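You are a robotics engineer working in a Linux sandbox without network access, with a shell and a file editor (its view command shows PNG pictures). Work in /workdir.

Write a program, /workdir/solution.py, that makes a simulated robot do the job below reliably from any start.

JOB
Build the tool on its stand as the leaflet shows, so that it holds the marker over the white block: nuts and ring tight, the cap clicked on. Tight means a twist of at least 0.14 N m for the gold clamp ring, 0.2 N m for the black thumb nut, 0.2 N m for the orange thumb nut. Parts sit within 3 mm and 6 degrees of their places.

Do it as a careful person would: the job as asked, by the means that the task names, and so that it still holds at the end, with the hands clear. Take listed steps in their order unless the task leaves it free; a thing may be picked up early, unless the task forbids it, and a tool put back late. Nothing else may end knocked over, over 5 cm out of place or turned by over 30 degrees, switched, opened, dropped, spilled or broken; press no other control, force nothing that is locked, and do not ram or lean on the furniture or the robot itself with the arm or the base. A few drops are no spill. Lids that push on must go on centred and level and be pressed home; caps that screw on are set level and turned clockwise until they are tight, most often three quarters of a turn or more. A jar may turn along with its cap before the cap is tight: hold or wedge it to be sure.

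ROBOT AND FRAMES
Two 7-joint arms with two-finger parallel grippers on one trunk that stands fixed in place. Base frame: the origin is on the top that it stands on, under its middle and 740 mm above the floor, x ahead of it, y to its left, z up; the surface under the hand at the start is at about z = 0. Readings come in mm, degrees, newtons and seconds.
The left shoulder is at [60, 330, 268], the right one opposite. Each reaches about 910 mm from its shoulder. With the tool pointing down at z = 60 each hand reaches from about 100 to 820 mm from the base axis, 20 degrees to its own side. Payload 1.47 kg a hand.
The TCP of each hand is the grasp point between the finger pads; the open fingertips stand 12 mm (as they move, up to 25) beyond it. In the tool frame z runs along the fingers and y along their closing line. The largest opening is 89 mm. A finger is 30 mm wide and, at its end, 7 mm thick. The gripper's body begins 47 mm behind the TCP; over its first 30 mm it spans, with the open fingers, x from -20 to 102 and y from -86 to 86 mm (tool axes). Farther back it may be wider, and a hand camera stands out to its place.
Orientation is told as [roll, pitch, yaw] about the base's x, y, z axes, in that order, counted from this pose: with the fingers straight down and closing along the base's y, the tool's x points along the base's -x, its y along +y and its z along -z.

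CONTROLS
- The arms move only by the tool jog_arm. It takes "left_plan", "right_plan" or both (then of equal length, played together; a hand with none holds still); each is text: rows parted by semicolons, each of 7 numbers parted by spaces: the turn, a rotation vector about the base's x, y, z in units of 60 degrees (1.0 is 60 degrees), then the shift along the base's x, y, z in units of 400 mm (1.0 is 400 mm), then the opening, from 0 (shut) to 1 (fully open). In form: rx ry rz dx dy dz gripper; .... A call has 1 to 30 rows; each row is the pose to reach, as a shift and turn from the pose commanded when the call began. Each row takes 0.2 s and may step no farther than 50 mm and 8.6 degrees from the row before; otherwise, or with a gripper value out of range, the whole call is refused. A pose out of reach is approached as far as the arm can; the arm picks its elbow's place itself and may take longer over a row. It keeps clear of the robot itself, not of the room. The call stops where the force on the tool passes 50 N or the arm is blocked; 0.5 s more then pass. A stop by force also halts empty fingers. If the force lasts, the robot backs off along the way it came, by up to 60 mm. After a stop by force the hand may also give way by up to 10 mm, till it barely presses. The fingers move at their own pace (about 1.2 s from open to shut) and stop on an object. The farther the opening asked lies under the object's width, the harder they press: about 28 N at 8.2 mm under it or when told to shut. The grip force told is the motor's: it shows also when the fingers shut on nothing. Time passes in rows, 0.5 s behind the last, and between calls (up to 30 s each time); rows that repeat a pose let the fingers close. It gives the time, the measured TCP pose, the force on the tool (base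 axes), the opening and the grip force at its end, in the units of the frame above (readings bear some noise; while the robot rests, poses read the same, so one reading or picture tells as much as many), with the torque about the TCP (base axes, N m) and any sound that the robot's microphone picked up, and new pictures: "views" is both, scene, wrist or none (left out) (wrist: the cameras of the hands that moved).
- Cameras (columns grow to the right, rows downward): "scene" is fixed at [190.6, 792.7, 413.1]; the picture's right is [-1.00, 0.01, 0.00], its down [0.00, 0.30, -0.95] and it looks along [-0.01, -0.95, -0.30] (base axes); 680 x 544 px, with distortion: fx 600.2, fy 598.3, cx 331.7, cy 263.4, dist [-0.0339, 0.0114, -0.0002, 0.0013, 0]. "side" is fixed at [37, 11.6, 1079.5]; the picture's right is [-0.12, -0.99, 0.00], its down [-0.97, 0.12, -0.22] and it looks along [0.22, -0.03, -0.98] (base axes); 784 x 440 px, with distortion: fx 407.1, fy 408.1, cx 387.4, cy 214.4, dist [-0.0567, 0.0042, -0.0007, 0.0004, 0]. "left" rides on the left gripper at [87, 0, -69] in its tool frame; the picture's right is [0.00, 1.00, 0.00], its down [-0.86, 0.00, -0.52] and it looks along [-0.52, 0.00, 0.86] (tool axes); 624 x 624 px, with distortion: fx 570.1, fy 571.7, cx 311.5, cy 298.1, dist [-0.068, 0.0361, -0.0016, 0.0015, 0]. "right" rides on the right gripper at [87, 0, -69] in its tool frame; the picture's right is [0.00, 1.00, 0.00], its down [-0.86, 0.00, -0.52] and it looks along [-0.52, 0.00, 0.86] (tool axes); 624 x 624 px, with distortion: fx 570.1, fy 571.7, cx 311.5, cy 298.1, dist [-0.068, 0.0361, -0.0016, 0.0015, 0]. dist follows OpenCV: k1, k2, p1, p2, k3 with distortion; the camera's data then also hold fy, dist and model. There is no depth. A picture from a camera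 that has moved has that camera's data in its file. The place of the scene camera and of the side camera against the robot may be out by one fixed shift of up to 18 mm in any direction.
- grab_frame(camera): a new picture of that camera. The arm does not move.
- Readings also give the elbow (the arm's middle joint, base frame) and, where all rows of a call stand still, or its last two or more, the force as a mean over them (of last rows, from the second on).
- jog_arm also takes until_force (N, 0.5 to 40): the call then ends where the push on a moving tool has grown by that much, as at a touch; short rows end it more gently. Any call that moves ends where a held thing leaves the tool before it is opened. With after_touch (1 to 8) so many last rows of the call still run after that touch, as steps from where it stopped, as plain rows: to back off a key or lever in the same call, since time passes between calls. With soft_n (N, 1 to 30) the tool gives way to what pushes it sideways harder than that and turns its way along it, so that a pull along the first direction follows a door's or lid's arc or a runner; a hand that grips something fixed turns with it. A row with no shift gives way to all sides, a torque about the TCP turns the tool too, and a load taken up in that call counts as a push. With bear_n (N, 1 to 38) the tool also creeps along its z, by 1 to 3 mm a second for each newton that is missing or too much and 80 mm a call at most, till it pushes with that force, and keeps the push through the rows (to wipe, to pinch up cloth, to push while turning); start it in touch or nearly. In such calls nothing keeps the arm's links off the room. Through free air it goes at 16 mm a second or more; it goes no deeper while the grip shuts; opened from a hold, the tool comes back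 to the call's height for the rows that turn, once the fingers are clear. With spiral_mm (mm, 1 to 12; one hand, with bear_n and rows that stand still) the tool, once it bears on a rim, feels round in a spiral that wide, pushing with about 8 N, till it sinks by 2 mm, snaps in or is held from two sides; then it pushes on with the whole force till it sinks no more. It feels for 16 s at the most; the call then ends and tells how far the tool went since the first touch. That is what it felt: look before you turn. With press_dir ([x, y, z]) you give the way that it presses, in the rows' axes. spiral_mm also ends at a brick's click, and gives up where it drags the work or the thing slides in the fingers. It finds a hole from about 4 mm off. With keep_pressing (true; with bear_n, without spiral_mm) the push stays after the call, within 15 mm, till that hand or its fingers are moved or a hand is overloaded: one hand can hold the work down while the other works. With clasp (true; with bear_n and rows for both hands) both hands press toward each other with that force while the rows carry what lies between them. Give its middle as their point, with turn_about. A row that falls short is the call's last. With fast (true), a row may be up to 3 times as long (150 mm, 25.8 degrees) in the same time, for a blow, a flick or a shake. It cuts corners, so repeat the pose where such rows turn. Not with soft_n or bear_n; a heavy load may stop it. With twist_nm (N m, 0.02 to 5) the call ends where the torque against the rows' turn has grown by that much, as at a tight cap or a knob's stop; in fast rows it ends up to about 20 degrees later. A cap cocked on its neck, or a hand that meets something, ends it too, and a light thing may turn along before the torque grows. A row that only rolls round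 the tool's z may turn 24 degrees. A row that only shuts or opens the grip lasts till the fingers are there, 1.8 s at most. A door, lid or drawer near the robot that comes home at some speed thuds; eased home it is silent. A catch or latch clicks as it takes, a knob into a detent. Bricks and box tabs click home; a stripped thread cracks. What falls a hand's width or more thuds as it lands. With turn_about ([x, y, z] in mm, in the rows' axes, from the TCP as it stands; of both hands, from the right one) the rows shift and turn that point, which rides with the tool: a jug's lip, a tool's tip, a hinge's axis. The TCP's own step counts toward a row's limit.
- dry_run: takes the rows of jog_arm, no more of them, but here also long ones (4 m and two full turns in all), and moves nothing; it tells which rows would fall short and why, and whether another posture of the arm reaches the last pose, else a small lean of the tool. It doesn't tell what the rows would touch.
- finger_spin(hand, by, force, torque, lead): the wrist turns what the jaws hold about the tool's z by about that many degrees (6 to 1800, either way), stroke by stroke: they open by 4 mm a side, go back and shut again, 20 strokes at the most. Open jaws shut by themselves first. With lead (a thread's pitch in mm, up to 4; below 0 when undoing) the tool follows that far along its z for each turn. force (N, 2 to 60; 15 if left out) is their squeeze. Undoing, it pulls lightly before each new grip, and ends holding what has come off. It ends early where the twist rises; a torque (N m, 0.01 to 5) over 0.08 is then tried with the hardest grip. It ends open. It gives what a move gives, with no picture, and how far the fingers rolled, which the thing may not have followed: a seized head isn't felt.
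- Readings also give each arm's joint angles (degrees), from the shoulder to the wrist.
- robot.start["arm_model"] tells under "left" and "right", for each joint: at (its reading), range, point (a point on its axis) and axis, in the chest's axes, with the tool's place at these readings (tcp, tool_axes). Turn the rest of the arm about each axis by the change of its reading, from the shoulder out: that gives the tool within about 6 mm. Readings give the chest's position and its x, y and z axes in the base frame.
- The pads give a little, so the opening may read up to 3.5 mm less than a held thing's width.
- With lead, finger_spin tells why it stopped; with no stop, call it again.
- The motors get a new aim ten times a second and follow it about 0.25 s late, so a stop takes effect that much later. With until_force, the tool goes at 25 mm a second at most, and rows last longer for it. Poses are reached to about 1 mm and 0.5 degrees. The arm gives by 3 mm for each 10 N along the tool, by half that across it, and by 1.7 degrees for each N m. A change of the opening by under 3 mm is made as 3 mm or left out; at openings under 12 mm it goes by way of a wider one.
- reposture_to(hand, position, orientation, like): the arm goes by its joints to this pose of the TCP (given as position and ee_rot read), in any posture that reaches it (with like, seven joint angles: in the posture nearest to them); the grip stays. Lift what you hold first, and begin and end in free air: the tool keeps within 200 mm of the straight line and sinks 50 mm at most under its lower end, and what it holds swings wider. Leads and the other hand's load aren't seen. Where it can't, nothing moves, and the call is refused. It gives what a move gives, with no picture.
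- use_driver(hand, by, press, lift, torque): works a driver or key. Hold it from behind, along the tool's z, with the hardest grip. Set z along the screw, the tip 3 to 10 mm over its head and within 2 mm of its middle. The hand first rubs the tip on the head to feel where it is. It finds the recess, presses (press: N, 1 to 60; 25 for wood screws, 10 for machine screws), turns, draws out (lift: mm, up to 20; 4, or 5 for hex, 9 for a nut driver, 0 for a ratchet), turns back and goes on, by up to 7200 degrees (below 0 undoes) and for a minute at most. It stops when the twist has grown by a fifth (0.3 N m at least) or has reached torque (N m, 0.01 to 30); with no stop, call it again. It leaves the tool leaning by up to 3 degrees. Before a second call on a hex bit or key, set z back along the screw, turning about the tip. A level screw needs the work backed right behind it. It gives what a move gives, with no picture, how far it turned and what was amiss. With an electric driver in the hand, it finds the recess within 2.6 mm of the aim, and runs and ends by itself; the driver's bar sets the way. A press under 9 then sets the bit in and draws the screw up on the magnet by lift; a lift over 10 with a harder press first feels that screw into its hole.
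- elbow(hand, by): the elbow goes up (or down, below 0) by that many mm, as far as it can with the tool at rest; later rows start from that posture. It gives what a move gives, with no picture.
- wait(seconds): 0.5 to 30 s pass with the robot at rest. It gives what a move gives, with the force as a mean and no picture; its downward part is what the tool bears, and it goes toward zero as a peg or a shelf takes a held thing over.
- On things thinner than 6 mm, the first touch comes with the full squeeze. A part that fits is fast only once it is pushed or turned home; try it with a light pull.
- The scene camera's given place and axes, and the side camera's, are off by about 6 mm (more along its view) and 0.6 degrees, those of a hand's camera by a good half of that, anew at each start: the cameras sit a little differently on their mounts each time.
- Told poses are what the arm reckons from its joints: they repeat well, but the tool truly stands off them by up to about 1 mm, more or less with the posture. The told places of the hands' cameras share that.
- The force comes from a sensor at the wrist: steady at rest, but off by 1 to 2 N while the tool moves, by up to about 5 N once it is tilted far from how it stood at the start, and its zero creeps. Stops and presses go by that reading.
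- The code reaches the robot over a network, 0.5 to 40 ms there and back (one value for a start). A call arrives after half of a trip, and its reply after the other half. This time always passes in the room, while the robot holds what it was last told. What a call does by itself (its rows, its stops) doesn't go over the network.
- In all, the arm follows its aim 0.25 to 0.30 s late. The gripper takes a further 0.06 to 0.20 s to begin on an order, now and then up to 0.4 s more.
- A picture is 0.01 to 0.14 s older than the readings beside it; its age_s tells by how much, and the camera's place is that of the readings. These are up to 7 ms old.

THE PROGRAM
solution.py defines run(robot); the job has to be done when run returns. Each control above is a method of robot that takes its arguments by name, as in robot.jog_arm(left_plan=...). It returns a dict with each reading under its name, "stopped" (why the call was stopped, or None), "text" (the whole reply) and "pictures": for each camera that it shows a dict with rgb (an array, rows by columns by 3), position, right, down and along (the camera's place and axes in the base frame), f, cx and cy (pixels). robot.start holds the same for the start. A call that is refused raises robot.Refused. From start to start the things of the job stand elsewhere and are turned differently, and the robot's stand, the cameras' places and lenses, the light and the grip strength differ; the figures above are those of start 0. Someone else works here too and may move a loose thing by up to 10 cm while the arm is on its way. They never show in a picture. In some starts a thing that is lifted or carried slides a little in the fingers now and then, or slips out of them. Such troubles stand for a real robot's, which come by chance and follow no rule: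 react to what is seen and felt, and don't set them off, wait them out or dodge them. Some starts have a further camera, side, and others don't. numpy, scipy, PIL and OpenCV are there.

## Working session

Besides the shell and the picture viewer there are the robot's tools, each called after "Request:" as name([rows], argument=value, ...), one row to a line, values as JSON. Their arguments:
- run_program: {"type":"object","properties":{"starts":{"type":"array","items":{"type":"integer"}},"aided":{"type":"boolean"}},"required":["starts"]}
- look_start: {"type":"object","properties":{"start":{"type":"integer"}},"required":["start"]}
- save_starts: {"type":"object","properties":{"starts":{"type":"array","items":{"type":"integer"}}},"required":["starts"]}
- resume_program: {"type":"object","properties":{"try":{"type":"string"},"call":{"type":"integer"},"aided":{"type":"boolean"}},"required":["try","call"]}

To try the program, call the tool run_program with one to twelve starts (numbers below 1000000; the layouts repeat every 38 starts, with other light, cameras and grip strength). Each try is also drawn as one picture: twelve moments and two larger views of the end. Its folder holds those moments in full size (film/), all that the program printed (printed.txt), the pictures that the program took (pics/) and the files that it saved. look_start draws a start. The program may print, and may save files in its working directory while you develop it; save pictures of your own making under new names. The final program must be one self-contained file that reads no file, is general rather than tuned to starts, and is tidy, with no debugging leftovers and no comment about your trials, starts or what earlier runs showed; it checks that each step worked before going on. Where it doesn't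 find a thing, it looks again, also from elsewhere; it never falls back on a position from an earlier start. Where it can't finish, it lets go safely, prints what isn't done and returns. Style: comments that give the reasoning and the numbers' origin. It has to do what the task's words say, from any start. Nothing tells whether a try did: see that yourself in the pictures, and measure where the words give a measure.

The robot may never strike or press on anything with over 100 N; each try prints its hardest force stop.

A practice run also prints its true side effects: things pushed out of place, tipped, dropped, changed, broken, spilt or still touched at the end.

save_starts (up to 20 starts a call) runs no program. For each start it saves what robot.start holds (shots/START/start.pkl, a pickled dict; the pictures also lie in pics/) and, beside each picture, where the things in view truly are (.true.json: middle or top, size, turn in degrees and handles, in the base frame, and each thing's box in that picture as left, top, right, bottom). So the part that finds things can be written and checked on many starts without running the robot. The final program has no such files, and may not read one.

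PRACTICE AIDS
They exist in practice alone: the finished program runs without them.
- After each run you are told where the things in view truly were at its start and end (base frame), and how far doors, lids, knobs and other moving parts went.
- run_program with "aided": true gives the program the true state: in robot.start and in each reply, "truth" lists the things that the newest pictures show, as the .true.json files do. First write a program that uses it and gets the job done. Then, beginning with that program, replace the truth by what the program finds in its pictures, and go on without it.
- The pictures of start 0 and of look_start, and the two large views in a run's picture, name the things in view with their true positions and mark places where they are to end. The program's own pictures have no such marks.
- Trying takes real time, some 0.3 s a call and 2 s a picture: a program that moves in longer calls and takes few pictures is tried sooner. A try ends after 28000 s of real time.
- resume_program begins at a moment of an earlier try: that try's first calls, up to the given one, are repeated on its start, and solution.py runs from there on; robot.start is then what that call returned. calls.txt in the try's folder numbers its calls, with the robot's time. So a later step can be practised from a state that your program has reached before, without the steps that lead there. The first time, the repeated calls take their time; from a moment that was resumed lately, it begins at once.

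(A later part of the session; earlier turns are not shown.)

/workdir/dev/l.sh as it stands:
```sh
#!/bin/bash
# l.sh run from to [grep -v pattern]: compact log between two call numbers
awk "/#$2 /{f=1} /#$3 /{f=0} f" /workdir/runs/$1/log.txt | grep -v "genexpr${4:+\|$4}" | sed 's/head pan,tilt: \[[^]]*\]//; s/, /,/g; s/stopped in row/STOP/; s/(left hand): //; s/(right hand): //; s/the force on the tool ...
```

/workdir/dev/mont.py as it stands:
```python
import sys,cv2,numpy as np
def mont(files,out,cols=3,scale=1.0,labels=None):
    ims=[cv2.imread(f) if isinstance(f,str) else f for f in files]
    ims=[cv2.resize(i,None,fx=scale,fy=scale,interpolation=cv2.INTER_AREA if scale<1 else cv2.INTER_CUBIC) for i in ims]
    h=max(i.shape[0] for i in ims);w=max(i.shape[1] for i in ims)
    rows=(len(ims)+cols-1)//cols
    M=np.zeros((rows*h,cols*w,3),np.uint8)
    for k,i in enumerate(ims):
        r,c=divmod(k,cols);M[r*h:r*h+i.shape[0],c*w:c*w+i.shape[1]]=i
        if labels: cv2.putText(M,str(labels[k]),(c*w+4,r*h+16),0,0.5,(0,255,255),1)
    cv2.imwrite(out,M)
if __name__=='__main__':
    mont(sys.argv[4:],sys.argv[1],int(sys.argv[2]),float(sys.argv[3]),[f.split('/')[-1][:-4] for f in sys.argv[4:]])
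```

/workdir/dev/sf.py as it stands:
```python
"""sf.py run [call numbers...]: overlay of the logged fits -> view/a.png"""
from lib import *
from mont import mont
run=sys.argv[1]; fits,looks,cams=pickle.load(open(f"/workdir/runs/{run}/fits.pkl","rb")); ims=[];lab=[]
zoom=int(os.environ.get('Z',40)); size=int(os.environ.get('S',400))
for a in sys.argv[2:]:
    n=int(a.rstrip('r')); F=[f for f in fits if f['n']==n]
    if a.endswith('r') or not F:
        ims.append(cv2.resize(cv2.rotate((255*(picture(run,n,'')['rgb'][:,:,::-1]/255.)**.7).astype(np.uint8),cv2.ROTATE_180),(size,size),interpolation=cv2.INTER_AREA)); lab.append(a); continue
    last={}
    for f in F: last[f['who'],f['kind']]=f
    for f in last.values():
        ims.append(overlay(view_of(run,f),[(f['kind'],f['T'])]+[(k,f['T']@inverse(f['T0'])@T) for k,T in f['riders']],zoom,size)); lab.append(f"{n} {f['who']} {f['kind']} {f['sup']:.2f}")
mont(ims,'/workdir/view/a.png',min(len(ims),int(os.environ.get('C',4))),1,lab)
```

```bash
cd /workdir; cat src/h_job.py
```

```text
# ---------------------------------------------------------------- taking a part and putting it down

SHINY = ("rod", "spring")       # their glints mislead a close fit
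CLOSE = (10, 6, 4, 3, 2, 2)     # reaches for a fit from close by
UP = (0.0, 0.0, 1.0)


def measure_hold(hand, view):
    """Follow the load's sliding in the fingers. The model's own errors drop out, as only the change counts.

    One picture hardly tells down from aside, and a part slides the way that it is pulled; so
    down is tried first, and any other way must fit clearly better.
    """
    thing = hand.load
    if hand.seen is not None:
        T, support = max((fit(view, thing.shape, shifted(view.tool @ hand.seen, z=-slide), (0.03, 0.03, 3, 0.03, 0.03, 0.03))
                          for slide in (0, 3, 6)), key=lambda f: f[1])
        free, free_support = fit(view, thing.shape, T, (1.5, 0.5, 0.1, 0.3, 1, 1), CLOSE, axes=view.tool)
        if max(support, free_support) > 0.35:
            seen = inverse(view.tool) @ (free if free_support > support + 0.05 else T)
            hand.hold, hand.seen = seen @ inverse(hand.seen) @ hand.hold, seen
    thing.pose = view.tool @ hand.hold


def come_in(pick, thing):
    """Bring the open fingers round a part. It is measured from afar, and again with the fingertips just over it."""
    hand, cell = pick.hand, pick.hand.cell
    T = pick.start @ inverse(pick.hold)
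    joints = way_in(Surroundings(hand, [thing], later=True), T, pick.opening)[1]
    hand.travel(backed(T, APPROACH), joints, opening=pick.opening)
    hand.enter(-T[:3, 2])
    just_over = fingertip(pick.opening) - carry(pick.hold, thing.shape.skin)[:, 2].min() + 6
    for least in (0.5, 0.3)[:1 if thing.base else 2]:
        relocate(cell, hand.look(), thing, least)
        if not alike(thing.pose, pick.start, 10, 10):
            raise Trouble(f"the {thing.kind} has moved")
        T = thing.pose @ inverse(pick.hold)
        hand.move(backed(T, just_over))
    if hand.feel([shifted(T, z=3 * pick.grazing)], 8):
        raise Trouble(f"the fingers met something on the way to the {thing.kind}")
    if pick.grazing:
        # The floor is felt, as a millimetre matters here. The fingertips come forward as they shut.
        touched = hand.feel([shifted(T, z=-4)], 3, step=0.7)
        hand.move(shifted(hand.aim, z=0.7 + max(fingertip(pick.width) - fingertip(pick.opening), 0)) if touched else T)
        thing.pose = shifted(thing.pose, z=hand.pose[2, 3] - T[2, 3])


def take(pick, thing):
    hand = pick.hand
    hand.cell.make_way(hand)
    hand.pick, thing.pose = pick, pick.start
    come_in(pick, thing)
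    hand.set_fingers(0)
    if not -4.5 < hand.width - pick.width < 3:
        thing.lost = True
        raise Trouble(f"the fingers closed to {hand.width:.0f} mm on the {thing.kind}")
    # The pads have centred the part and turned it square, and it still rests where it did.
    hand.pick = pick._replace(start=thing.pose)
    hand.load, hand.held, hand.hold, hand.seen = thing, hand.width, inverse(hand.pose) @ thing.pose, None
    hand.hold[1, 3] = pick.hold[1, 3]
    if thing.kind not in SHINY:
        view, others = hand.look(), hand.cell.solids(without=[thing])
        lean = 0.01 if abs(wrap(tilt_of(thing.pose), 90)) < 1 else 2
        T, support = fit(view, thing.shape, view.tool @ hand.hold, (1, 1, 0.01, lean, lean, 1), CLOSE, others)
        hand.hold = inverse(view.tool) @ T if support > 0.4 else hand.hold
        T, support = fit(view, thing.shape, view.tool @ hand.hold, (1.5, 0.5, 0.1, 0.3, 1, 1), others=others, axes=view.tool)
        hand.seen = inverse(view.tool) @ T if support > 0.4 else None
    hand.leave()


def let_go(hand, opening, farther=0.0):
    hand.load = None
    hand.set_fingers(opening)
    hand.leave(farther)


def set_down(hand, spot):
    """Leave the load at a pose, on the table or where it was taken; a touch tells when it is down."""
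    thing = hand.load
    T = shifted(spot @ inverse(hand.hold), z=max(1 - lowest(hand_boxes(hand.width)[:2], spot @ inverse(hand.hold)), 0))
    hand.travel(backed(T, APPROACH), way_in(Surroundings(hand, later=True), T, hand.pick.opening)[1])
    hand.enter(-T[:3, 2])
    before = hand.hold
    measure_hold(hand, hand.look())
    T = T @ before @ inverse(hand.hold)
    over = shifted(T, z=6)
    hand.move(backed(over, 40))
    if not hand.feel([over], 6):
        hand.feel([shifted(T, z=-5)], 3, step=1)
    thing.pose = come_to_rest(thing.shape, shifted(spot, *(hand.pose @ hand.hold - spot)[:2, 3]))
    # It must be sought anew if it has some way to fall, or if it is a broad part that was turned over.
    thing.lost = (hand.pose @ hand.hold)[2, 3] > spot[2, 3] + 7 or thing.kind in BROAD and hand.pick.halfway is not None
    let_go(hand, hand.pick.opening)


def fetch(cell, step):
    """Get a part for the step into a hand that can seat it. Returns that hand."""
    for _ in range(6):
        _, thing, pick, spot = plan(cell, step, [(t, t.pose) for t in cell.all_of(step.kind) if not t.placed])
        if pick is None:
            break
        pick.hand.failures.append(pick.start @ inverse(pick.hold))      # in case this comes to nothing
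        take(pick, thing)
        if spot is None:
            return pick.hand
        thing.base = None
        set_down(pick.hand, spot)
        if thing.lost:
            find(cell, thing)
    raise Trouble(f"no way to take the {step.kind}")


# ---------------------------------------------------------------- working at the stand

def measure_work(cell, view, part):
    """Measure the stand with all that is on it, which takes out the arm's own error in this posture.

    Heights are better known than seen. The part that matters next has some play of its own, so it
    is then measured by itself; a start to one side, where a twist may have dragged it, must fit clearly better.
    """
    stand, work = cell.stand, [t for t in cell.known() if t.placed]
    cell.move(stand, fit(view, stand.shape, stand.pose, (1.5, 1.5, 0.01, 0.01, 0.01, 0.3), (8, 5, 3, 2),
                         cell.solids(without=[stand] + work), riders=[(t.shape, t.pose) for t in work if t.kind != "spring"])[0])
    if part is not stand:
        free = 0.5, 0.5, 0.01, 0.05, 0.05, 0.01 if part.kind in ROUND else 0.5
        fits = [fit(view, part.shape, shifted(part.pose, *aside * stand.pose[:3, 1]), free, (8, 5, 3, 2), cell.solids(without=[part]))
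                for aside in (0, -1.5, 1.5)]
        cell.move(part, fits[np.argmax([support for _, support in fits] + np.array([0.1, 0, 0]))][0])


def go_over(hands, step, holds, opening):
    """Bring the best of the hands over the step's place, and look. Returns the hand, its hold, the yaw and the view."""
    options = [(*best_seat(Surroundings(hand, [step.thing], later=True), step, hold, opening), hand, hold)
               for hand in hands for hold in holds]
    # A hand that is parked has a long way to come.
    _, yaw, joints, hand, hold = min(options, key=lambda o: o[0] + norm(o[3].pose[:2, 3] - step.seat(0)[:2, 3]) / 250)
    if yaw is None:
        raise Trouble(f"no room for a hand at the place of the {step.kind}")
    T = shifted(step.seat(yaw), z=step.fall) @ inverse(hold)
    step.tried = hand, T
    hand.cell.make_way(hand)
    hand.travel(shifted(T, z=step.entry + VIEW_GAP), joints, opening=None if hand.load else opening)
    hand.enter(UP)
    return hand, hold, yaw, hand.look()


def height_over(hand, seat):
    return (inverse(seat) @ hand.pose @ hand.hold)[2, 3]


# A hole's chamfer draws a part in from about 1.3 mm off; these shifts leave no gap out to 4 mm.
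ASIDE = np.r_[[(0, 0, 0)], hoop(1.6, 0, 6), hoop(3.1, 0, 12)]


def lower(hand, step, seat, height):
    """Slide the load down its guide from a height until it rests.

    Where it catches on a rim, it is lifted and tried again a little aside. At a narrows, the hand
    feels round for the way in. Where it sticks in between, the guide draws the hand into line.
    """
    def at(height):
        return shifted(seat, *ASIDE[catches]) @ pose(z=height) @ inverse(hand.hold)

    def near(marks, height):
        return any(abs(height - mark) <= 4.5 for mark in marks)

    rest, catches, jams = step.rest + step.fall, 0, 0
    # A rod or spring may have slid unseen in the fingers, and a nut has yet to find its thread.
    low_enough = rest + (14 if step.kind in SHINY else 4.5 if step.torque else 2.5)
    while catches < len(ASIDE) and jams < 5:
        hand.move(at(height + 3), within=np.inf)
        # A stop comes 0.3 s late, so the rows are short wherever a touch is likely.
        heights = np.arange(rest - (0 if step.fall else 4.4), height + 2, 1.25)[::-1]
        hand.feel([at(h) for h in heights if near((*step.rims, *step.narrows, rest), h)], 6, step=40)
        height = height_over(hand, seat)
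        if height > low_enough:
            measure_hold(hand, hand.look())
            if near(step.rims, height):
                catches += 1
            elif near(step.narrows, height):
                hand.bear(8, 2, spiral_mm=2.5)
                catches, jams = 0, jams + 1
            else:
                hand.bear(10, 4, soft_n=2)
                seat, catches, jams = shifted(seat, *(hand.pose @ hand.hold - seat)[:2, 3]), 0, jams + 1
            height = height_over(hand, seat)
        if height <= low_enough:
            return
    raise Trouble(f"the {step.kind} does not go in")


def swing(hand, T, thing):
    """Room to roll the hand about an upright tool pose: the turn to the start of a stroke, and the stroke (degrees)."""
    around, boxes = Surroundings(hand, [thing]), swept(hand_boxes(GRIPS[thing.kind][0].width + RELEASE), 10)
    least, ends = min(around.gap(boxes, T) - 0.5, 4), []
    sense = hand.arm.axes[6] @ hand.arm.home[:3, 2]     # the two arms' last joints count in opposite ways
    for way in (-5, 5):
        turn = 0
        while (abs(turn) < 180 and abs(hand.joints[6] - sense * (turn + way)) < 168
               and around.gap(boxes, turned(T, turn + way, T[:3, 3])) >= least):
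            turn += way
        ends.append(turn)
    stroke = min(ends[1] - ends[0], 180)
    if stroke < 20:
        raise Trouble(f"no room to turn the {thing.kind}")
    return np.clip(stroke / 2, ends[0] + stroke, ends[1]), stroke


def rolled_from(hand, T):
    """How far the hand has rolled clockwise from the tool pose T."""
    return (yaw_of(T) - yaw_of(hand.pose) + 90) % 360 - 90


def regrip(hand, T, width):
    """Open, roll back to the tool pose T, and grip again. A row that only rolls may turn by 24 degrees."""
    angle = rolled_from(hand, T)
    rows = [hand.aim] + [T @ pose(yaw=left) for left in np.linspace(angle, 0, int(abs(angle) / 23) + 2)]
    hand.jog([(P, width + RELEASE) for P in rows] + [(T, 0)])


def start_thread(hand, step, seat, height):
    """Set a nut on its thread and turn it under a light push, until it holds against a pull."""
    begin, stroke = swing(hand, seat @ inverse(hand.hold), hand.load)
    seat, zero = turned(seat, begin, seat[:3, 3]), hand.reading("force")[2]
    for again in range(5):
        lower(hand, step, seat, height)
        if again or height_over(hand, seat) > step.rest + 1.3:
            hand.bear(8, 2, spiral_mm=3)
        hand.roll(stroke, 12, bear_n=5)
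        level, height = hand.pose, height_over(hand, seat)
        # A stud holds back at once; the ring's holder rides on the springs and takes the longer lift.
        for lift in (2.5, 6):
            hand.move(shifted(level, z=lift), 2, np.inf)
            if zero - hand.reading("force")[2] > 2:
                hand.move(level)
                step.turned = stroke
                return
        hand.roll(-stroke, 12)
    raise Trouble(f"the {step.kind} does not take its thread")


def install(hand, step):
    """Put the load on its place and let go."""
    opening = hand.pick.width + RELEASE
    _, _, yaw, view = go_over([hand], step, [hand.hold], opening)
    measure_hold(hand, view)
    measure_work(hand.cell, view, step.base.thing)
    (start_thread if step.torque else lower)(hand, step, step.seat(yaw), step.entry + 7)
    step.note(hand.load, yaw)
    let_go(hand, opening, 20)


def reach(cell, step, holds, opening, part=None):
    """Bring an empty hand over a part that is on its place. Returns the hand and the tool pose for the hold."""
    hand, hold, yaw, view = go_over(cell.hands, step, holds, opening)
    measure_work(cell, view, part or step.base.thing)
    return hand, step.thing.pose @ pose(yaw=yaw) @ inverse(hold)


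def enclose(hand, T):
    """Go down to T with open fingers."""
    hand.move(shifted(T, z=25))
    if hand.feel([T], 8):
        raise Trouble("the fingers met something at the stand")


def tighten(cell, step):
    """Run a nut down stroke by stroke; once it is snug, go on by 3 degrees at a time and read the twist at rest.

    The threads advance 1 mm a turn. The twist is taken to 1.6 times what is asked, as a reading may be 0.05 N m off.
    A weak grip slips before that, with a peak of the twist every 30 degrees. Then three readings must
    reach what is asked, and brisk strokes, in which the pads hold a little more, give the margin.
    """
    thing, grip = step.thing, GRIPS[step.kind][0]
    hand, T = reach(cell, step, [hold_of(grip, 0)], grip.width + RELEASE)
    begin, stroke = swing(hand, T, thing)
    T = turned(T, begin, T[:3, 3])
    enclose(hand, shifted(T, z=max(step.rest - step.turned / 360, 0)))
    zero, twists = hand.reading("torque")[2], []

    def new_grip():
        regrip(hand, shifted(T, z=max(step.rest - step.turned / 360, 0)), grip.width)
        if abs(hand.width - grip.width) > 4:
            step.undo()
            raise Trouble(f"the {step.kind} is not on its thread")

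    def reached(share, count=1):
        return sum(twist >= share * step.torque for twist in twists) >= count

    while not reached(1.6) and len(twists) < 40 and step.turned < 360 * (step.rest + 4):
        new_grip()
        if twists:
            while not reached(1.6) and rolled_from(hand, T) < min(stroke, 60) - 3:
                hand.roll(3, 1.5)
                twists.append(hand.reading("torque")[2] - zero)
            twists = twists if max(twists[-10:]) > 0.09 else []
        else:       # fast while it surely has 2 mm left to go
            pace = 24 if step.turned + stroke < 360 * (step.rest - 2) else 8
            twists = [0.1] if hand.roll(stroke, pace, twist_nm=0.1) else []
        step.turned += rolled_from(hand, T)
    step.turned = 360 * step.rest
    for _ in range(0 if reached(1.6) else 3):
        new_grip()
        hand.roll(min(stroke, 96), 24)
    let_go(hand, grip.width + RELEASE, 20)
    if not (reached(1.6) or reached(1.05, 3)):
        raise Trouble(f"the {step.kind} does not get tight")


def press_home(cell, step):
    """Press on a slender part's top with shut fingers; the height at which it stops tells that it is in.

    The cap is pressed harder and harder until it is heard to snap on.
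    """
    top = step.thing.shape.edges[:, 2].max()
    hand, T = reach(cell, step, [inverse(tool_pose((0, 0, top + fingertip(0)), 0))], 0)
    if not hand.feel([shifted(T, z=12)], 5, step=5):
        hand.feel([shifted(T, z=-6)], 4, step=1)
    for force in step.presses if -5 < hand.pose[2, 3] - T[2, 3] < 15 else ():
        if not any("snap" in sound for sound in cell.sounds[step.begun:]):
            hand.bear(force, 8)
    height = hand.pose[2, 3] - T[2, 3]
    hand.leave()
    if abs(height) > 3:
        step.undo()
        raise Trouble(f"the top of the {step.kind} is {height:.0f} mm off")
    if step.kind == "cap" and not any("snap" in sound for sound in cell.sounds[step.begun:]):
        raise Trouble("the cap has not clicked")


def sits(cell, step, view, height=0.0):
    """Whether a picture shows the part on its place, or so much higher."""
    measure_work(cell, view, step.base.thing)
    shape, T = step.thing.shape, shifted(step.thing.pose, z=height)
    if step.kind == "spring":
        return polish([Clues(view, [], "spring", T[:3, 3])], shape, T, STANDING, (1, 0.7))[0] > 0.15
    seen, support = fit(view, shape, T, (0.5, 0.5, 3, 2, 2, 2), CLOSE, cell.solids(without=[step.thing]))
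    return support > 0.45 and norm(carry(seen, shape.middle) - carry(T, shape.middle)) < 3


def check(cell, step):
    """Look at the part from where the hand is; if that leaves a doubt, from three more sides."""
    hand = step.tried[0]
    if not (sits(cell, step, hand.look()) or any(sits(cell, step, view) for view in look_round([hand], step.thing.middle))):
        step.undo()
        raise Trouble(f"the {step.kind} does not show on its place")


def stayed(cell, step, thing):
    """Whether a part that was lost over its place has ended up on it."""
    if step.thing or thing.kind != step.kind or norm(thing.pose[:2, 3] - step.seat(0)[:2, 3]) > 10:
        return False
    step.note(thing, min(step.yaws, key=lambda yaw: norm(turn_between(step.seat(yaw), thing.pose))))
    views = look_round(cell.hands, thing.middle)
    if max(sum(sits(cell, step, view, height) for view in views) for height in {0, step.rest}) <= len(views) / 2:
        step.undo()
    return thing.placed


def true_up(cell, step):
    """Tightening the first nut drags the body round within the play of its holes, which would take the marker
    aside by up to 3 mm. While one nut alone holds the body, it can still be swung back by its column."""
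    body, width = step.thing, 24
    for _ in range(4):
        hand, T = reach(cell, step, [inverse(tool_pose((COLUMN_STUD, 0, 94), yaw)) for yaw in ACROSS], width + RELEASE, body)
        # The aim is 0.6 mm past the line, as the ring will drag the carriage back by twice that.
        error = 0.6 - carry(inverse(cell.stand.pose) @ body.pose, (CARRIAGE_AT + HOLDER, 0, 0))[1]
        if abs(error) < 0.9:
            break
        enclose(hand, T)
        hand.set_fingers(0)
        # The column is two thirds as far from the nut as the marker is; the arm gives by a millimetre.
        shift = (error * 2 / 3 + np.sign(error)) * cell.stand.pose[:3, 1]
        hand.jog([(P, 0) for P in hand.rows([shifted(hand.aim, *shift)], 1)])
        let_go(hand, width + RELEASE)
    if hand.way_out:
        hand.leave()
```

```bash
cd /workdir; cat src/i_run.py; cat src/a_head.py
```

```text
# ---------------------------------------------------------------- the job

class Step:
    """One part's place: a point and some yaws in the frame of the part that an earlier step has put on.

    rims are the heights over the seat at which the part may catch on its way down, and narrows
    those with under 0.7 mm of play. It is let go at the height rest, from where it is screwed
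    or pressed home; or it falls the last bit.
    """

    def __init__(self, kind, base, place, yaws, rims, narrows=(), rest=0.0, fall=0.0, torque=0.0, presses=()):
        self.kind, self.base, self.place, self.yaws = kind, base, place, yaws
        self.rims, self.narrows, self.entry = rims, narrows, max([*rims, *narrows])
        self.rest, self.fall, self.torque, self.presses = rest, fall, torque, presses
        self.thing = None       # the part, once it is on
        self.tried = None       # the hand and its pose at the last try
        self.turned = 0.0       # how far a nut has been run down
        self.begun = 0          # how many replies had come before this step
        self.truing = None      # the step whose part is to be trued up after this one

    def seat(self, yaw):
        return self.base.thing.pose @ pose(*self.place, yaw)

    def note(self, thing, yaw):
        """The part is on its place."""
        thing.pose, thing.base = self.seat(0 if thing.kind in ROUND else yaw), self.base.thing
        thing.placed, thing.lost, self.thing = True, False, thing

    def undo(self):
        """The part is not on its place after all."""
        self.thing.placed, self.thing.lost, self.thing.base = False, True, None
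        self.thing, self.turned = None, 0.0


def leaflet(stand):
    """The steps in the leaflet's order. The heights follow from the parts' sizes and the depths of their holes."""
    base = Step("stand", None, None, None, [0])
    base.thing = stand
    body = Step("body", base, (BODY_AT, 0, PLATE_TOP + 75), (0,), [20])
    nuts = [Step("black nut", base, (x, 0, 100.8), ANY, [6.2], rest=6.2, torque=0.2) for x in STUDS]
    nuts[0].truing = body
    # The rods may lean apart in their holes; feeling round on their tips draws them together.
    carriage = Step("carriage", body, (CARRIAGE_AT, 0, 23.8), (0,), [], [75])
    marker = Step("marker", carriage, (HOLDER, 0, -29), ANY, [65], [28], presses=[6])
    rod_places = [(ROD_HOLE[0], side * ROD_HOLE[1]) for side in (-1, 1)]
    return [Step("mount", base, (PEG, 0, PLATE_TOP), ACROSS, [6]),
            Step("block", base, (PEG, 0, PLATE_TOP + 24.3), (0,), [9.5]),
            *(Step("post", base, (x, 0, PLATE_TOP), SQUARE, [STUD_TOP - PLATE_TOP]) for x in STUDS),
            body,
            *nuts,
            *(Step("rod", body, (*place, 4), ANY, [20], presses=[8]) for place in rod_places),
            carriage,
            *(Step("spring", body, (*place, 53.5), ANY, [45], fall=10) for place in rod_places),
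            Step("plate", body, (COLUMN_STUD + 11, 0, 88.8), (0,), [19.2, 10]),
            Step("orange nut", body, (COLUMN_STUD, 0, 100.7), ANY, [6.6], rest=6.6, torque=0.2),
            marker,
            Step("ring", carriage, (HOLDER, 0, 30), ANY, [56], [32, 5.5], rest=2.5, torque=0.14),
            Step("cap", marker, (0, 0, 99.5), ANY, [], [22], rest=4, presses=[20, 27, 34])]


def recover(cell):
    """After trouble: get out of any tight place, and put a load back where it was taken."""
    for hand in cell.hands:
        for _ in range(3):
            try:
                if hand.way_out and hand.load:
                    hand.leave()
                elif hand.way_out:
                    let_go(hand, max(hand.opening, hand.width + RELEASE * (hand.opening == 0)))
                if hand.load:
                    set_down(hand, hand.pick.start)
                break
            except Trouble as why:
                print(why)


def do_step(cell, step):
    """Put a part on and make it fast. A part may slip or be moved at any time, so the step gets ten tries."""
    step.begun = len(cell.sounds)
    for hand in cell.hands:
        hand.failures.clear()
    for _ in range(10):
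        for thing in cell.things:
            if thing.lost and not stayed(cell, step, thing):
                find(cell, thing)
        step.tried = None
        try:
            if not step.thing:
                install(fetch(cell, step), step)
            if step.torque:
                tighten(cell, step)
            if step.presses:
                press_home(cell, step)
            elif step.tried:
                check(cell, step)
            if step.truing:
                true_up(cell, step.truing)
            return
        except Trouble as why:
            print(why)
            if step.tried and "slipped" not in str(why):
                step.tried[0].failures.append(step.tried[1])
            recover(cell)
    raise Trouble(f"the {step.kind} could not be put on")


def run(robot):
    cell, left = Cell(robot), None
    try:
        Survey(cell).run()
        left = leaflet(cell.stand)
        while left:
            do_step(cell, left[0])
            left.pop(0)
        print("The tool is built.")
    except Trouble as why:
        print(f"Giving up, as {why}. Not done:", ", ".join(step.kind for step in left) if left else "all")
    for hand in cell.hands:
        try:
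            cell.make_way(hand)
        except Trouble as why:
            print(why)
"""Build the marker tool on its test stand, in the leaflet's order.

The hand cameras find every part by fitting a wire model of it to the edges in
their pictures. Each part is picked from above, measured again in the fingers,
set on its place with a watch on the force, and then checked in a picture.

Units are mm, degrees and newtons. A pose is a 4 x 4 matrix. The sizes of the
parts, the gripper and the furniture were measured in close hand-camera
pictures taken from several sides.
"""
import collections
import functools
import itertools

import cv2
import numpy as np
from numpy.linalg import inv as inverse
from scipy import fft
from scipy.spatial import ConvexHull, cKDTree
from scipy.spatial.transform import Rotation


class Trouble(Exception):
    """A move or a check went wrong; the step may be tried again."""


class Blocked(Trouble):
    """The arm could not go the chosen way; another way may do."""


# ---------------------------------------------------------------- geometry

def pose(x=0.0, y=0.0, z=0.0, yaw=0.0, pitch=0.0, roll=0.0):
    T = np.eye(4)
    T[:3, :3] = Rotation.from_euler("xyz", [roll, pitch, yaw], degrees=True).as_matrix()
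    T[:3, 3] = x, y, z
    return T


def carry(T, points):
    return np.asarray(points, float) @ T[:3, :3].T + T[:3, 3]


def shifted(T, x=0.0, y=0.0, z=0.0):
    """T moved along the base's axes."""
    out = T.copy()
    out[:3, 3] += x, y, z
    return out


def twisted(T, twist, centre):
    """T turned about a point by twist[3:] (a rotation vector in radians) and moved by twist[:3]."""
    step = np.eye(4)
    step[:3, :3] = Rotation.from_rotvec(twist[3:]).as_matrix()
    step[:3, 3] = centre - step[:3, :3] @ centre + twist[:3]
    return step @ T


def turned(T, yaw, centre):
    """T turned about the upright through a point."""
    return twisted(T, np.array([0, 0, 0, 0, 0, np.radians(yaw)]), np.asarray(centre, float))


def turn_between(A, B):
    """The rotation vector (degrees, base axes) that takes A's axes to B's."""
    return Rotation.from_matrix(B[:3, :3] @ A[:3, :3].T).as_rotvec(degrees=True)


def yaw_of(T):
    return np.degrees(np.arctan2(T[1, 0], T[0, 0]))


def tilt_of(T):
    return np.degrees(np.arccos(np.clip(T[2, 2], -1, 1)))


def alike(A, B, distance, angle):
    return norm(A[:3, 3] - B[:3, 3]) < distance and norm(turn_between(A, B)) < angle


def wrap(angle, period=360.0):
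    return (angle + period / 2) % period - period / 2


def norm(v):
    return np.linalg.norm(v, axis=-1)


def rectangle(x0, x1, y0, y1, z):
    return np.array([(x0, y0, z), (x1, y0, z), (x1, y1, z), (x0, y1, z)], float)


def hoop(r, z, count=16):
    a = np.arange(count) * 2 * np.pi / count
    return np.c_[r * np.cos(a), r * np.sin(a), np.full(count, z)]


def skin_of(corners, gap):
    """Points all over the convex hull of some corners, about a gap apart."""
    points = []
    for triangle in corners[ConvexHull(corners).simplices]:
        count = int(norm(triangle - np.roll(triangle, 1, 0)).max() / gap) + 1
        i, j = np.triu_indices(count + 1)
        points.append(np.c_[i, j - i, count - j] / count @ triangle)
    points = np.concatenate(points)
    return np.r_[corners, points[np.unique((points / gap).round(), axis=0, return_index=True)[1]]]


def faces_of(corners):
    """The planes (outward normal, offset) of the convex hull of some points."""
    return np.unique(ConvexHull(corners).equations.round(4), axis=0)


def blocked(solids, points, eye, slack=0.3):
    """Which points are hidden from the eye by convex solids, each shrunk by the slack."""
    hidden = np.zeros(len(points), bool)
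    for faces in solids:
        height = points @ faces[:, :3].T + faces[:, 3] + slack
        rate = (eye - points) @ faces[:, :3].T
        at = -height / np.where(rate == 0, 1e-9, rate)
        hidden |= np.where(rate >= 0, at, 1).min(1) > np.where(rate < 0, at, 0).max(1).clip(0)
    return hidden


DOWN = pose(pitch=180)      # the tool's axes with the fingers straight down


def tool_pose(point, yaw, pitch=0.0):
    """Fingers down at a point; yaw is the way the hand's camera faces."""
    return pose(*point, yaw=yaw, pitch=pitch) @ DOWN
```

```bash
cd /workdir; Q=1 W=200 dev/l.sh 046_start55 770 860 | head -70
```

```text
  #770 t1480/2147 jog r 6  [289.0,-60.6,168.3] [-0.1,-0.1,-59.9] F [0.1,0.0,-0.2] w 28.1 26.5 q 52,-18,-2,146,-1,52,-70
  #771 t1481/2149 jog r 2  [288.5,-60.3,168.3] [-0.2,0.1,-62.3] F [-3.3,1.9,-0.2] w 28.1 26.7 q 51,-18,-2,146,-0,53,-68
  #772 t1482/2151 jog r 2  [288.6,-60.2,168.4] [-0.5,0.2,-65.2] F [-2.7,-0.4,0.6] w 28.1 26.9 q 51,-18,-2,145,0,53,-65
  #773 t1483/2154 jog r 2  [288.4,-60.3,168.4] [-0.2,0.0,-68.2] F [-2.7,1.7,0.2] w 28.1 27.0 q 50,-18,-1,146,-0,53,-62
  #774 t1484/2156 jog r 2  [288.6,-60.4,168.5] [-0.5,0.0,-71.0] F [-3.1,-0.8,1.0] w 28.1 27.0 q 50,-18,-0,145,0,53,-59
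  #775 t1485/2158 jog r 2  [289.5,-60.5,168.6] [-0.1,-0.1,-71.8] F [0.3,-0.4,-0.3] w 35.3 0.1 q 50,-18,-0,146,-0,52,-58
  #776 t1486/2159 jog r 6  [288.9,-61.2,284.2] [0.0,-0.1,-71.8] F [0.5,-0.4,0.3] w 35.3 0.1 q 49,-24,0,131,0,73,-59
 > check ring
  #777 look right
    fit measure_work stand sup 0.60 d [-0.51  0.13  0.  ] [ 0.   0.  -0.4]
    fit measure_work carriage sup 0.78 d [-0.09  0.02  0.  ] [ 0.    0.   -0.28]
    fit measure_work carriage sup 0.60 d [ 1.11 -0.1   0.  ] [-0.    0.    0.02]
    fit measure_work carriage sup 0.76 d [-1.38  0.02 -0.  ] [ 0.    0.   -0.49]
    fit sits ring sup 0.67 d [-0.36  0.05  1.49] [-1.61 -0.61  0.02]
STEP 16 cap at call 777
  PLAN cap cost 0.8 (0.4s) right pick 0.2 pitch 0 graze False open 31 thing [393.4 -274.0 20.0 y-91.5 t0.0] spot None
  #778 t1488/2162 jog r 2  [288.9,-61.2,283.9] [-0.1,-0.1,-71.8] F [0.3,-0.5,0.1] w 31.2 0.1 q 49,-24,0,131,0,73,-59
  #779 t1492/2165 rep r 1  [393.5,-273.8,184.1] [0.2,0.1,88.5] F [0.3,-0.4,-0.1] w 31.2 0.1 q 7,-23,2,147,1,56,100
  #780 look right
    fit relocate rack sup 0.97 d [ 0.32  0.51 -0.  ] [-0.    0.   -0.09]
    fit relocate cap sup 0.65 d [ 0.32 -0.17  0.  ] [-0.   -0.65  0.06]
  #781 t1494/2167 jog r 4  [393.0,-273.8,97.8] [-0.5,-0.1,88.6] F [0.3,-0.4,-0.1] w 31.2 0.2 q 7,-13,3,154,1,38,100
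  #782 t1496/2169 jog r 8 {'until_force': 8} [393.4,-273.9,69.0] [-0.4,0.0,88.6] F [0.2,-0.1,-0.2] w 31.2 0.0 q 7,-8,3,156,1,31,100
  #783 t1497/2170 jog r 2  [393.4,-273.9,69.0] [-0.4,0.0,88.6] F [0.4,-0.1,-0.2] w 15.2 26.4 q 7,-8,3,156,1,31,100
  #784 look right
    fit take cap sup 0.77 d [ 0.41 -0.18 -0.  ] [-0. -0. -0.]
    fit take cap sup 0.77 d [ 0.01 -0.    0.01] [ 0.03  0.06 -0.  ]
  #785 t1499/2173 jog r 6  [393.4,-273.8,184.1] [-0.4,0.0,88.6] F [0.1,-0.1,-0.5] w 15.2 26.9 q 8,-23,1,147,0,56,101
 > install cap
  #786 t1501/2175 rep r 1  [288.4,-60.3,292.6] [0.3,0.0,89.5] F [0.7,-0.4,-0.3] w 15.2 27.2 q 47,-24,2,130,1,75,139
  #787 look right
    fit measure_hold cap sup 0.67 d [-0.02  0.04  0.  ] [ 0.   -0.12 -0.  ]
    fit measure_work stand sup 0.76 d [-0.83 -0.41 -0.  ] [-0.01 -0.    0.36]
    fit measure_work marker sup 0.80 d [-0.   0.4  0. ] [-0.01 -0.    0.  ]
    fit measure_work marker sup 0.82 d [1.44 0.41 0.  ] [-0.01  0.    0.  ]
    fit measure_work marker sup 0.88 d [-1.44  0.36  0.  ] [-0.01 -0.01 -0.  ]
 > lower cap
  #788 t1502/2177 jog r 2  [288.8,-60.9,262.2] [0.3,0.0,89.4] F [0.4,0.2,0.0] w 15.2 26.7 q 46,-24,3,134,1,70,139
  #789 t1504/2180 jog r 15 {'until_force': 6} [289.1,-60.2,252.7] [0.2,0.0,89.4] F [0.2,-1.0,1.3] w 15.2 26.8 q 46,-23,3,136,2,68,139 STOP 8 force
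  #790 look right
    fit measure_hold cap sup 0.75 d [ 0.01  0.05 -0.  ] [ 0.02 -0.09 -0.  ]
  #791 t1521/2219 jog r 2 {'bear_n': 8,'spiral_mm': 2.5} [290.3,-62.7,251.3] [-0.2,-0.6,90.9] F [0.4,1.0,7.3] w 15.2 27.2 q 44,-24,5,137,2,67,136 the right tool went since the first touch: [1.4,-2.1,-
  #792 t1522/2221 jog r 2  [288.4,-62.6,253.6] [0.7,1.0,88.3] F [0.2,-0.1,0.2] w 15.2 27.2 q 43,-23,6,135,2,69,139
  #793 t1524/2224 jog r 12 {'until_force': 6} [289.2,-60.5,252.8] [0.2,0.1,89.6] F [0.4,-0.7,0.9] w 15.2 26.9 q 43,-23,6,136,2,68,138 STOP 5 force
  #794 look right
    fit measure_hold cap sup 0.70 d [0.05 0.   0.  ] [ 0.08  0.12 -0.  ]
  #795 t1541/2261 jog r 2 {'bear_n': 8,'spiral_mm': 2.5} [288.8,-58.5,251.5] [-0.1,0.0,89.6] F [-0.1,-1.8,8.7] w 15.2 27.1 q 41,-24,8,136,3,67,137 the right tool went since the first touch: [-0.5,2.1,
  #796 t1542/2262 jog r 2  [287.3,-61.0,253.6] [0.5,0.1,89.6] F [0.1,-0.2,-0.3] w 15.2 26.9 q 41,-24,8,136,4,68,137
  #797 t1544/2265 jog r 12 {'until_force': 6} [289.4,-60.2,252.7] [0.4,0.1,89.6] F [-0.3,-0.6,1.4] w 15.2 26.8 q 41,-23,8,135,4,68,137 STOP 5 force
  #798 look right
    fit measure_hold cap sup 0.72 d [0.03 0.1  0.01] [-0.   0.1 -0. ]
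  #799 t1561/2298 jog r 2 {'bear_n': 8,'spiral_mm': 2.5} [289.5,-62.6,251.2] [0.1,-0.5,90.2] F [0.6,1.6,7.8] w 15.2 26.7 q 38,-24,10,136,5,67,135 the right tool went since the first touch: [0.0,-2.6,-
  #800 t1562/2300 jog r 2  [288.2,-62.5,253.2] [0.5,0.7,89.2] F [0.3,-0.5,-0.2] w 15.2 27.2 q 38,-24,10,135,4,69,136
  #801 t1563/2303 jog r 12 {'until_force': 6} [289.3,-60.5,252.7] [0.5,0.2,89.7] F [-0.1,-0.4,0.2] w 15.2 27.1 q 38,-23,10,135,5,68,136 STOP 5 force
  #802 look right
    fit measure_hold cap sup 0.60 d [0.03 0.16 0.01] [-0.06  0.11 -0.  ]
  #803 t1581/2337 jog r 2 {'bear_n': 8,'spiral_mm': 2.5} [291.7,-62.5,251.2] [0.1,-0.1,91.0] F [-0.6,2.0,6.7] w 15.2 27.2 q 36,-24,12,136,5,68,134 the right tool went since the first touch: [1.8,-2.1,
  #804 t1582/2339 jog r 2  [287.9,-61.7,252.9] [0.5,0.6,88.4] F [0.3,-0.6,0.3] w 15.2 27.0 q 35,-24,12,135,5,69,136
  #805 t1583/2342 jog r 12 {'until_force': 6} [289.0,-61.2,252.0] [0.5,0.5,88.4] F [-0.5,-0.6,1.5] w 15.2 26.4 q 35,-24,12,135,5,69,136 STOP 5 force
  #806 look right
    fit measure_hold cap sup 0.68 d [0.04 0.14 0.01] [-0.04  0.13 -0.  ]
  #807 t1600/2374 jog r 2 {'bear_n': 8,'spiral_mm': 2.5} [287.7,-61.5,251.3] [-0.1,0.0,87.2] F [0.6,-0.8,8.8] w 15.2 27.0 q 33,-25,14,136,6,68,137 the right tool went since the first touch: [-0.9,-0.2
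PRINT the cap does not go in
 > recover
  #808 t1602/2376 jog r 3  [286.4,-62.5,292.1] [0.3,0.6,88.2] F [0.0,-0.4,0.1] w 15.2 26.8 q 33,-25,14,130,6,76,136
 > set_down
  #809 t1603/2377 rep r 1  [392.7,-273.5,183.1] [-0.3,0.1,88.3] F [0.1,-0.5,-0.1] w 15.2 26.3 q 8,-23,2,147,0,56,101
  #810 look right
    fit measure_hold cap sup 0.69 d [0.03 0.03 0.01] [ 0.15  0.07 -0.01]
  #811 t1604/2379 jog r 3  [393.4,-273.8,114.8] [-0.3,0.1,88.3] F [0.3,-0.4,0.0] w 15.2 26.5 q 8,-15,2,153,1,42,101
```

```bash
cd /workdir; Q=1 W=220 dev/l.sh 046_start55 811 860 | head -60; python dev/sf.py 046_start55 787 790 >/dev/null 2>&1; ls -la view/a.png
```

```text
  #811 t1604/2379 jog r 3  [393.4,-273.8,114.8] [-0.3,0.1,88.3] F [0.3,-0.4,0.0] w 15.2 26.5 q 8,-15,2,153,1,42,101
  #812 t1607/2381 jog r 10 {'until_force': 6} [393.1,-274.0,74.6] [-0.3,0.1,88.3] F [0.1,-0.3,-0.4] w 15.2 27.3 q 7,-8,2,155,0,33,101
  #813 t1609/2382 jog r 11 {'until_force': 3} [393.8,-273.4,69.1] [-0.3,0.1,88.3] F [0.0,-0.1,0.7] w 15.2 26.6 q 7,-7,2,156,0,32,101 STOP 8 force
  #814 t1610/2383 jog r 2  [393.8,-273.4,69.0] [-0.3,0.1,88.3] F [-0.1,-0.2,0.3] w 31.2 0.1 q 7,-7,2,156,0,32,101
  #815 t1612/2384 jog r 6  [393.0,-273.5,183.6] [-0.3,0.1,88.3] F [-0.2,-0.7,-0.4] w 31.2 0.0 q 7,-23,2,147,1,56,100
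  PLAN cap cost 0.8 (0.5s) left pick 0.2 pitch 0 graze False open 31 thing [394.5 -273.5 20.0 y-91.6 t0.7] spot None
  #816 t1615/2386 rep r 1  [326.0,-534.5,324.9] [-0.2,0.2,126.7] F [0.0,-0.2,-0.3] w 31.2 0.0 q -39,-28,1,128,1,80,15
  #817 t1617/2388 rep r 1  [83.1,-598.8,460.1] [0.1,0.4,164.9] F [0.4,-0.6,0.0] w 31.2 0.0 q -81,-33,-3,108,-1,105,-68
  #818 t1618/2388 jog l 2  [83.6,598.5,460.1] [-0.1,0.0,-164.8] F [-0.3,0.9,0.8] w 31.2 0.2 q -80,-33,-3,108,-2,105,-68
  #819 t1621/2390 rep l 1  [410.8,581.8,453.4] [-0.8,0.2,-140.0] F [-0.6,1.1,0.7] w 31.5 0.0 q -34,-4,-2,84,-1,100,5
  #820 t1624/2391 rep l 1  [628.4,200.8,370.2] [0.1,1.0,-115.7] F [-0.4,0.9,0.6] w 31.5 0.0 q 13,25,-0,61,-1,94,77
  #821 t1627/2392 rep l 1  [393.0,-272.5,224.3] [0.5,0.1,-91.6] F [-0.2,1.0,0.6] w 31.5 0.0 q 62,54,-2,37,1,89,149
  #822 t1628/2393 jog l 2  [393.1,-273.7,183.7] [0.5,0.1,-91.6] F [-0.5,0.8,0.8] w 31.2 0.0 q 62,52,-2,48,1,80,149
  #823 look left
    fit relocate rack sup 0.96 d [-0.08 -0.3   0.  ] [ 0.   0.  -0.2]
    fit relocate cap sup 0.60 d [ 0.56 -0.1   0.  ] [ 0.03  0.03 -0.  ]
  #824 t1630/2395 jog l 4  [393.8,-273.6,98.3] [0.5,0.1,-91.6] F [-0.4,0.8,0.7] w 31.5 0.0 q 62,53,-2,59,1,68,149
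  #825 t1633/2396 jog l 8 {'until_force': 8} [393.9,-274.3,68.6] [0.5,0.1,-91.6] F [-0.5,0.9,0.7] w 31.2 0.0 q 62,55,-2,60,1,65,149
  #826 t1634/2397 jog l 2  [393.9,-274.5,70.2] [0.5,0.1,-91.6] F [-0.4,0.8,0.9] w 15.2 27.4 q 62,55,-2,60,1,65,149
  #827 look left
    fit take cap sup 0.70 d [ 0.3  -0.54  0.  ] [0.   0.   0.01]
    fit take cap sup 0.73 d [-0.02  0.01 -0.01] [-0.   -0.04 -0.  ]
  #828 t1636/2400 jog l 6  [393.2,-273.9,184.5] [0.5,0.1,-91.6] F [-0.9,1.1,0.5] w 15.2 27.1 q 62,52,-2,47,1,81,149
 > install cap
  #829 t1638/2402 rep l 1  [288.3,-60.7,294.1] [0.1,0.1,-90.4] F [-0.2,0.8,0.8] w 15.2 26.3 q 62,-5,-2,112,-0,73,150
  #830 look left
    fit measure_hold cap sup 0.62 d [ 0.03 -0.06 -0.  ] [ 0.06  0.08 -0.  ]
    fit measure_work stand sup 0.63 d [ 1.63 -0.15  0.  ] [ 0.    0.01 -0.15]
    fit measure_work marker sup 0.83 d [ 0.47 -0.46  0.  ] [ 0.  0. -0.]
    fit measure_work marker sup 0.84 d [ 1.93 -0.47  0.  ] [ 0.    0.01 -0.  ]
    fit measure_work marker sup 0.82 d [-0.99 -0.43  0.  ] [ 0.   -0.01 -0.  ]
 > lower cap
  #831 t1639/2404 jog l 2  [290.7,-62.1,263.3] [-0.1,0.0,-90.5] F [-0.3,0.8,0.8] w 15.2 27.2 q 62,-4,-2,116,-0,68,149
  #832 t1644/2409 jog l 15 {'until_force': 6} [290.7,-61.4,231.9] [0.0,-0.1,-90.5] F [-0.3,0.3,3.4] w 15.2 26.6 q 61,-3,-2,120,0,63,149
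  #833 t1645/2411 jog l 2  [290.8,-61.3,230.9] [0.0,-0.1,-90.5] F [-0.2,0.8,1.0] w 23.2 0.0 q 61,-3,-2,120,0,63,149
  #834 t1647/2411 jog l 5  [290.5,-60.9,312.8] [0.0,-0.1,-90.5] F [-0.2,1.0,0.6] w 23.2 0.1 q 60,-5,-1,109,0,76,149
 > press_home cap
  #835 t1648/2412 jog l 2  [290.6,-60.9,312.6] [0.0,-0.1,-90.5] F [-0.4,0.9,0.6] w 0.0 20.2 q 60,-5,-1,109,0,76,149
  #836 t1649/2413 rep l 1  [290.5,-60.9,316.0] [0.0,-0.1,-90.5] F [-0.4,1.0,0.6] w 0.0 20.8 q 60,-5,-1,108,0,77,149
  #837 look left
    fit measure_work stand sup 0.71 d [0.14 0.21 0.  ] [-0.    0.01 -0.19]
    fit measure_work marker sup 0.88 d [-0.07  0.05 -0.  ] [-0. -0. -0.]
    fit measure_work marker sup 0.74 d [ 1.12 -0.06  0.  ] [ 0.  0. -0.]
    fit measure_work marker sup 0.26 d [-0.87 -0.02 -0.  ] [ 0. -0.  0.]
  #838 t1652/2415 jog l 10 {'until_force': 5} [290.4,-61.3,266.3] [-0.1,0.0,-91.0] F [-0.3,0.9,0.9] w 0.0 20.9 q 60,-4,-0,115,0,69,148
  #839 t1655/2419 jog l 18 {'until_force': 4} [290.5,-61.9,255.4] [0.0,-0.1,-91.0] F [-0.2,0.8,2.1] w 0.0 21.2 q 60,-4,-0,117,0,67,148 STOP 15 force
  #840 t1657/2422 jog l 8 {'bear_n': 20} [291.8,-64.0,253.5] [0.5,-0.8,-91.0] F [-1.0,1.1,19.5] w 0.0 20.9 q 60,-4,-0,117,0,66,148 heard: snap
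  #841 t1658/2424 jog l 4  [289.8,-60.6,312.6] [0.0,-0.1,-91.0] F [-0.4,1.0,0.5] w 0.0 20.4 q 59,-5,1,109,0,76,148
PRINT built
left [ 0.46  1.62 -1.77] [-0.22  0.01  0.01]
right [ 1.56 -0.91  5.02] [ 0.2  -0.03  0.18]
  #842 t1662/2425 rep l 1  [453.4,250.5,372.1] [-0.1,0.1,-115.8] F [-0.3,0.8,0.7] w 0.0 21.0 q 11,-14,1,108,0,86,76
  #843 t1664/2426 rep l 1  [331.0,533.3,421.3] [0.2,0.2,-140.1] F [-0.3,0.8,1.0] w 0.0 20.5 q -38,-24,1,108,1,96,2
  #844 t1666/2428 rep l 1  [83.6,597.9,460.1] [0.0,0.0,-164.8] F [-0.4,0.9,0.8] w 0.0 20.5 q -81,-33,-2,108,-1,105,-68
-rw-r--r-- 1 agent agent 1153718 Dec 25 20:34 view/a.png
```

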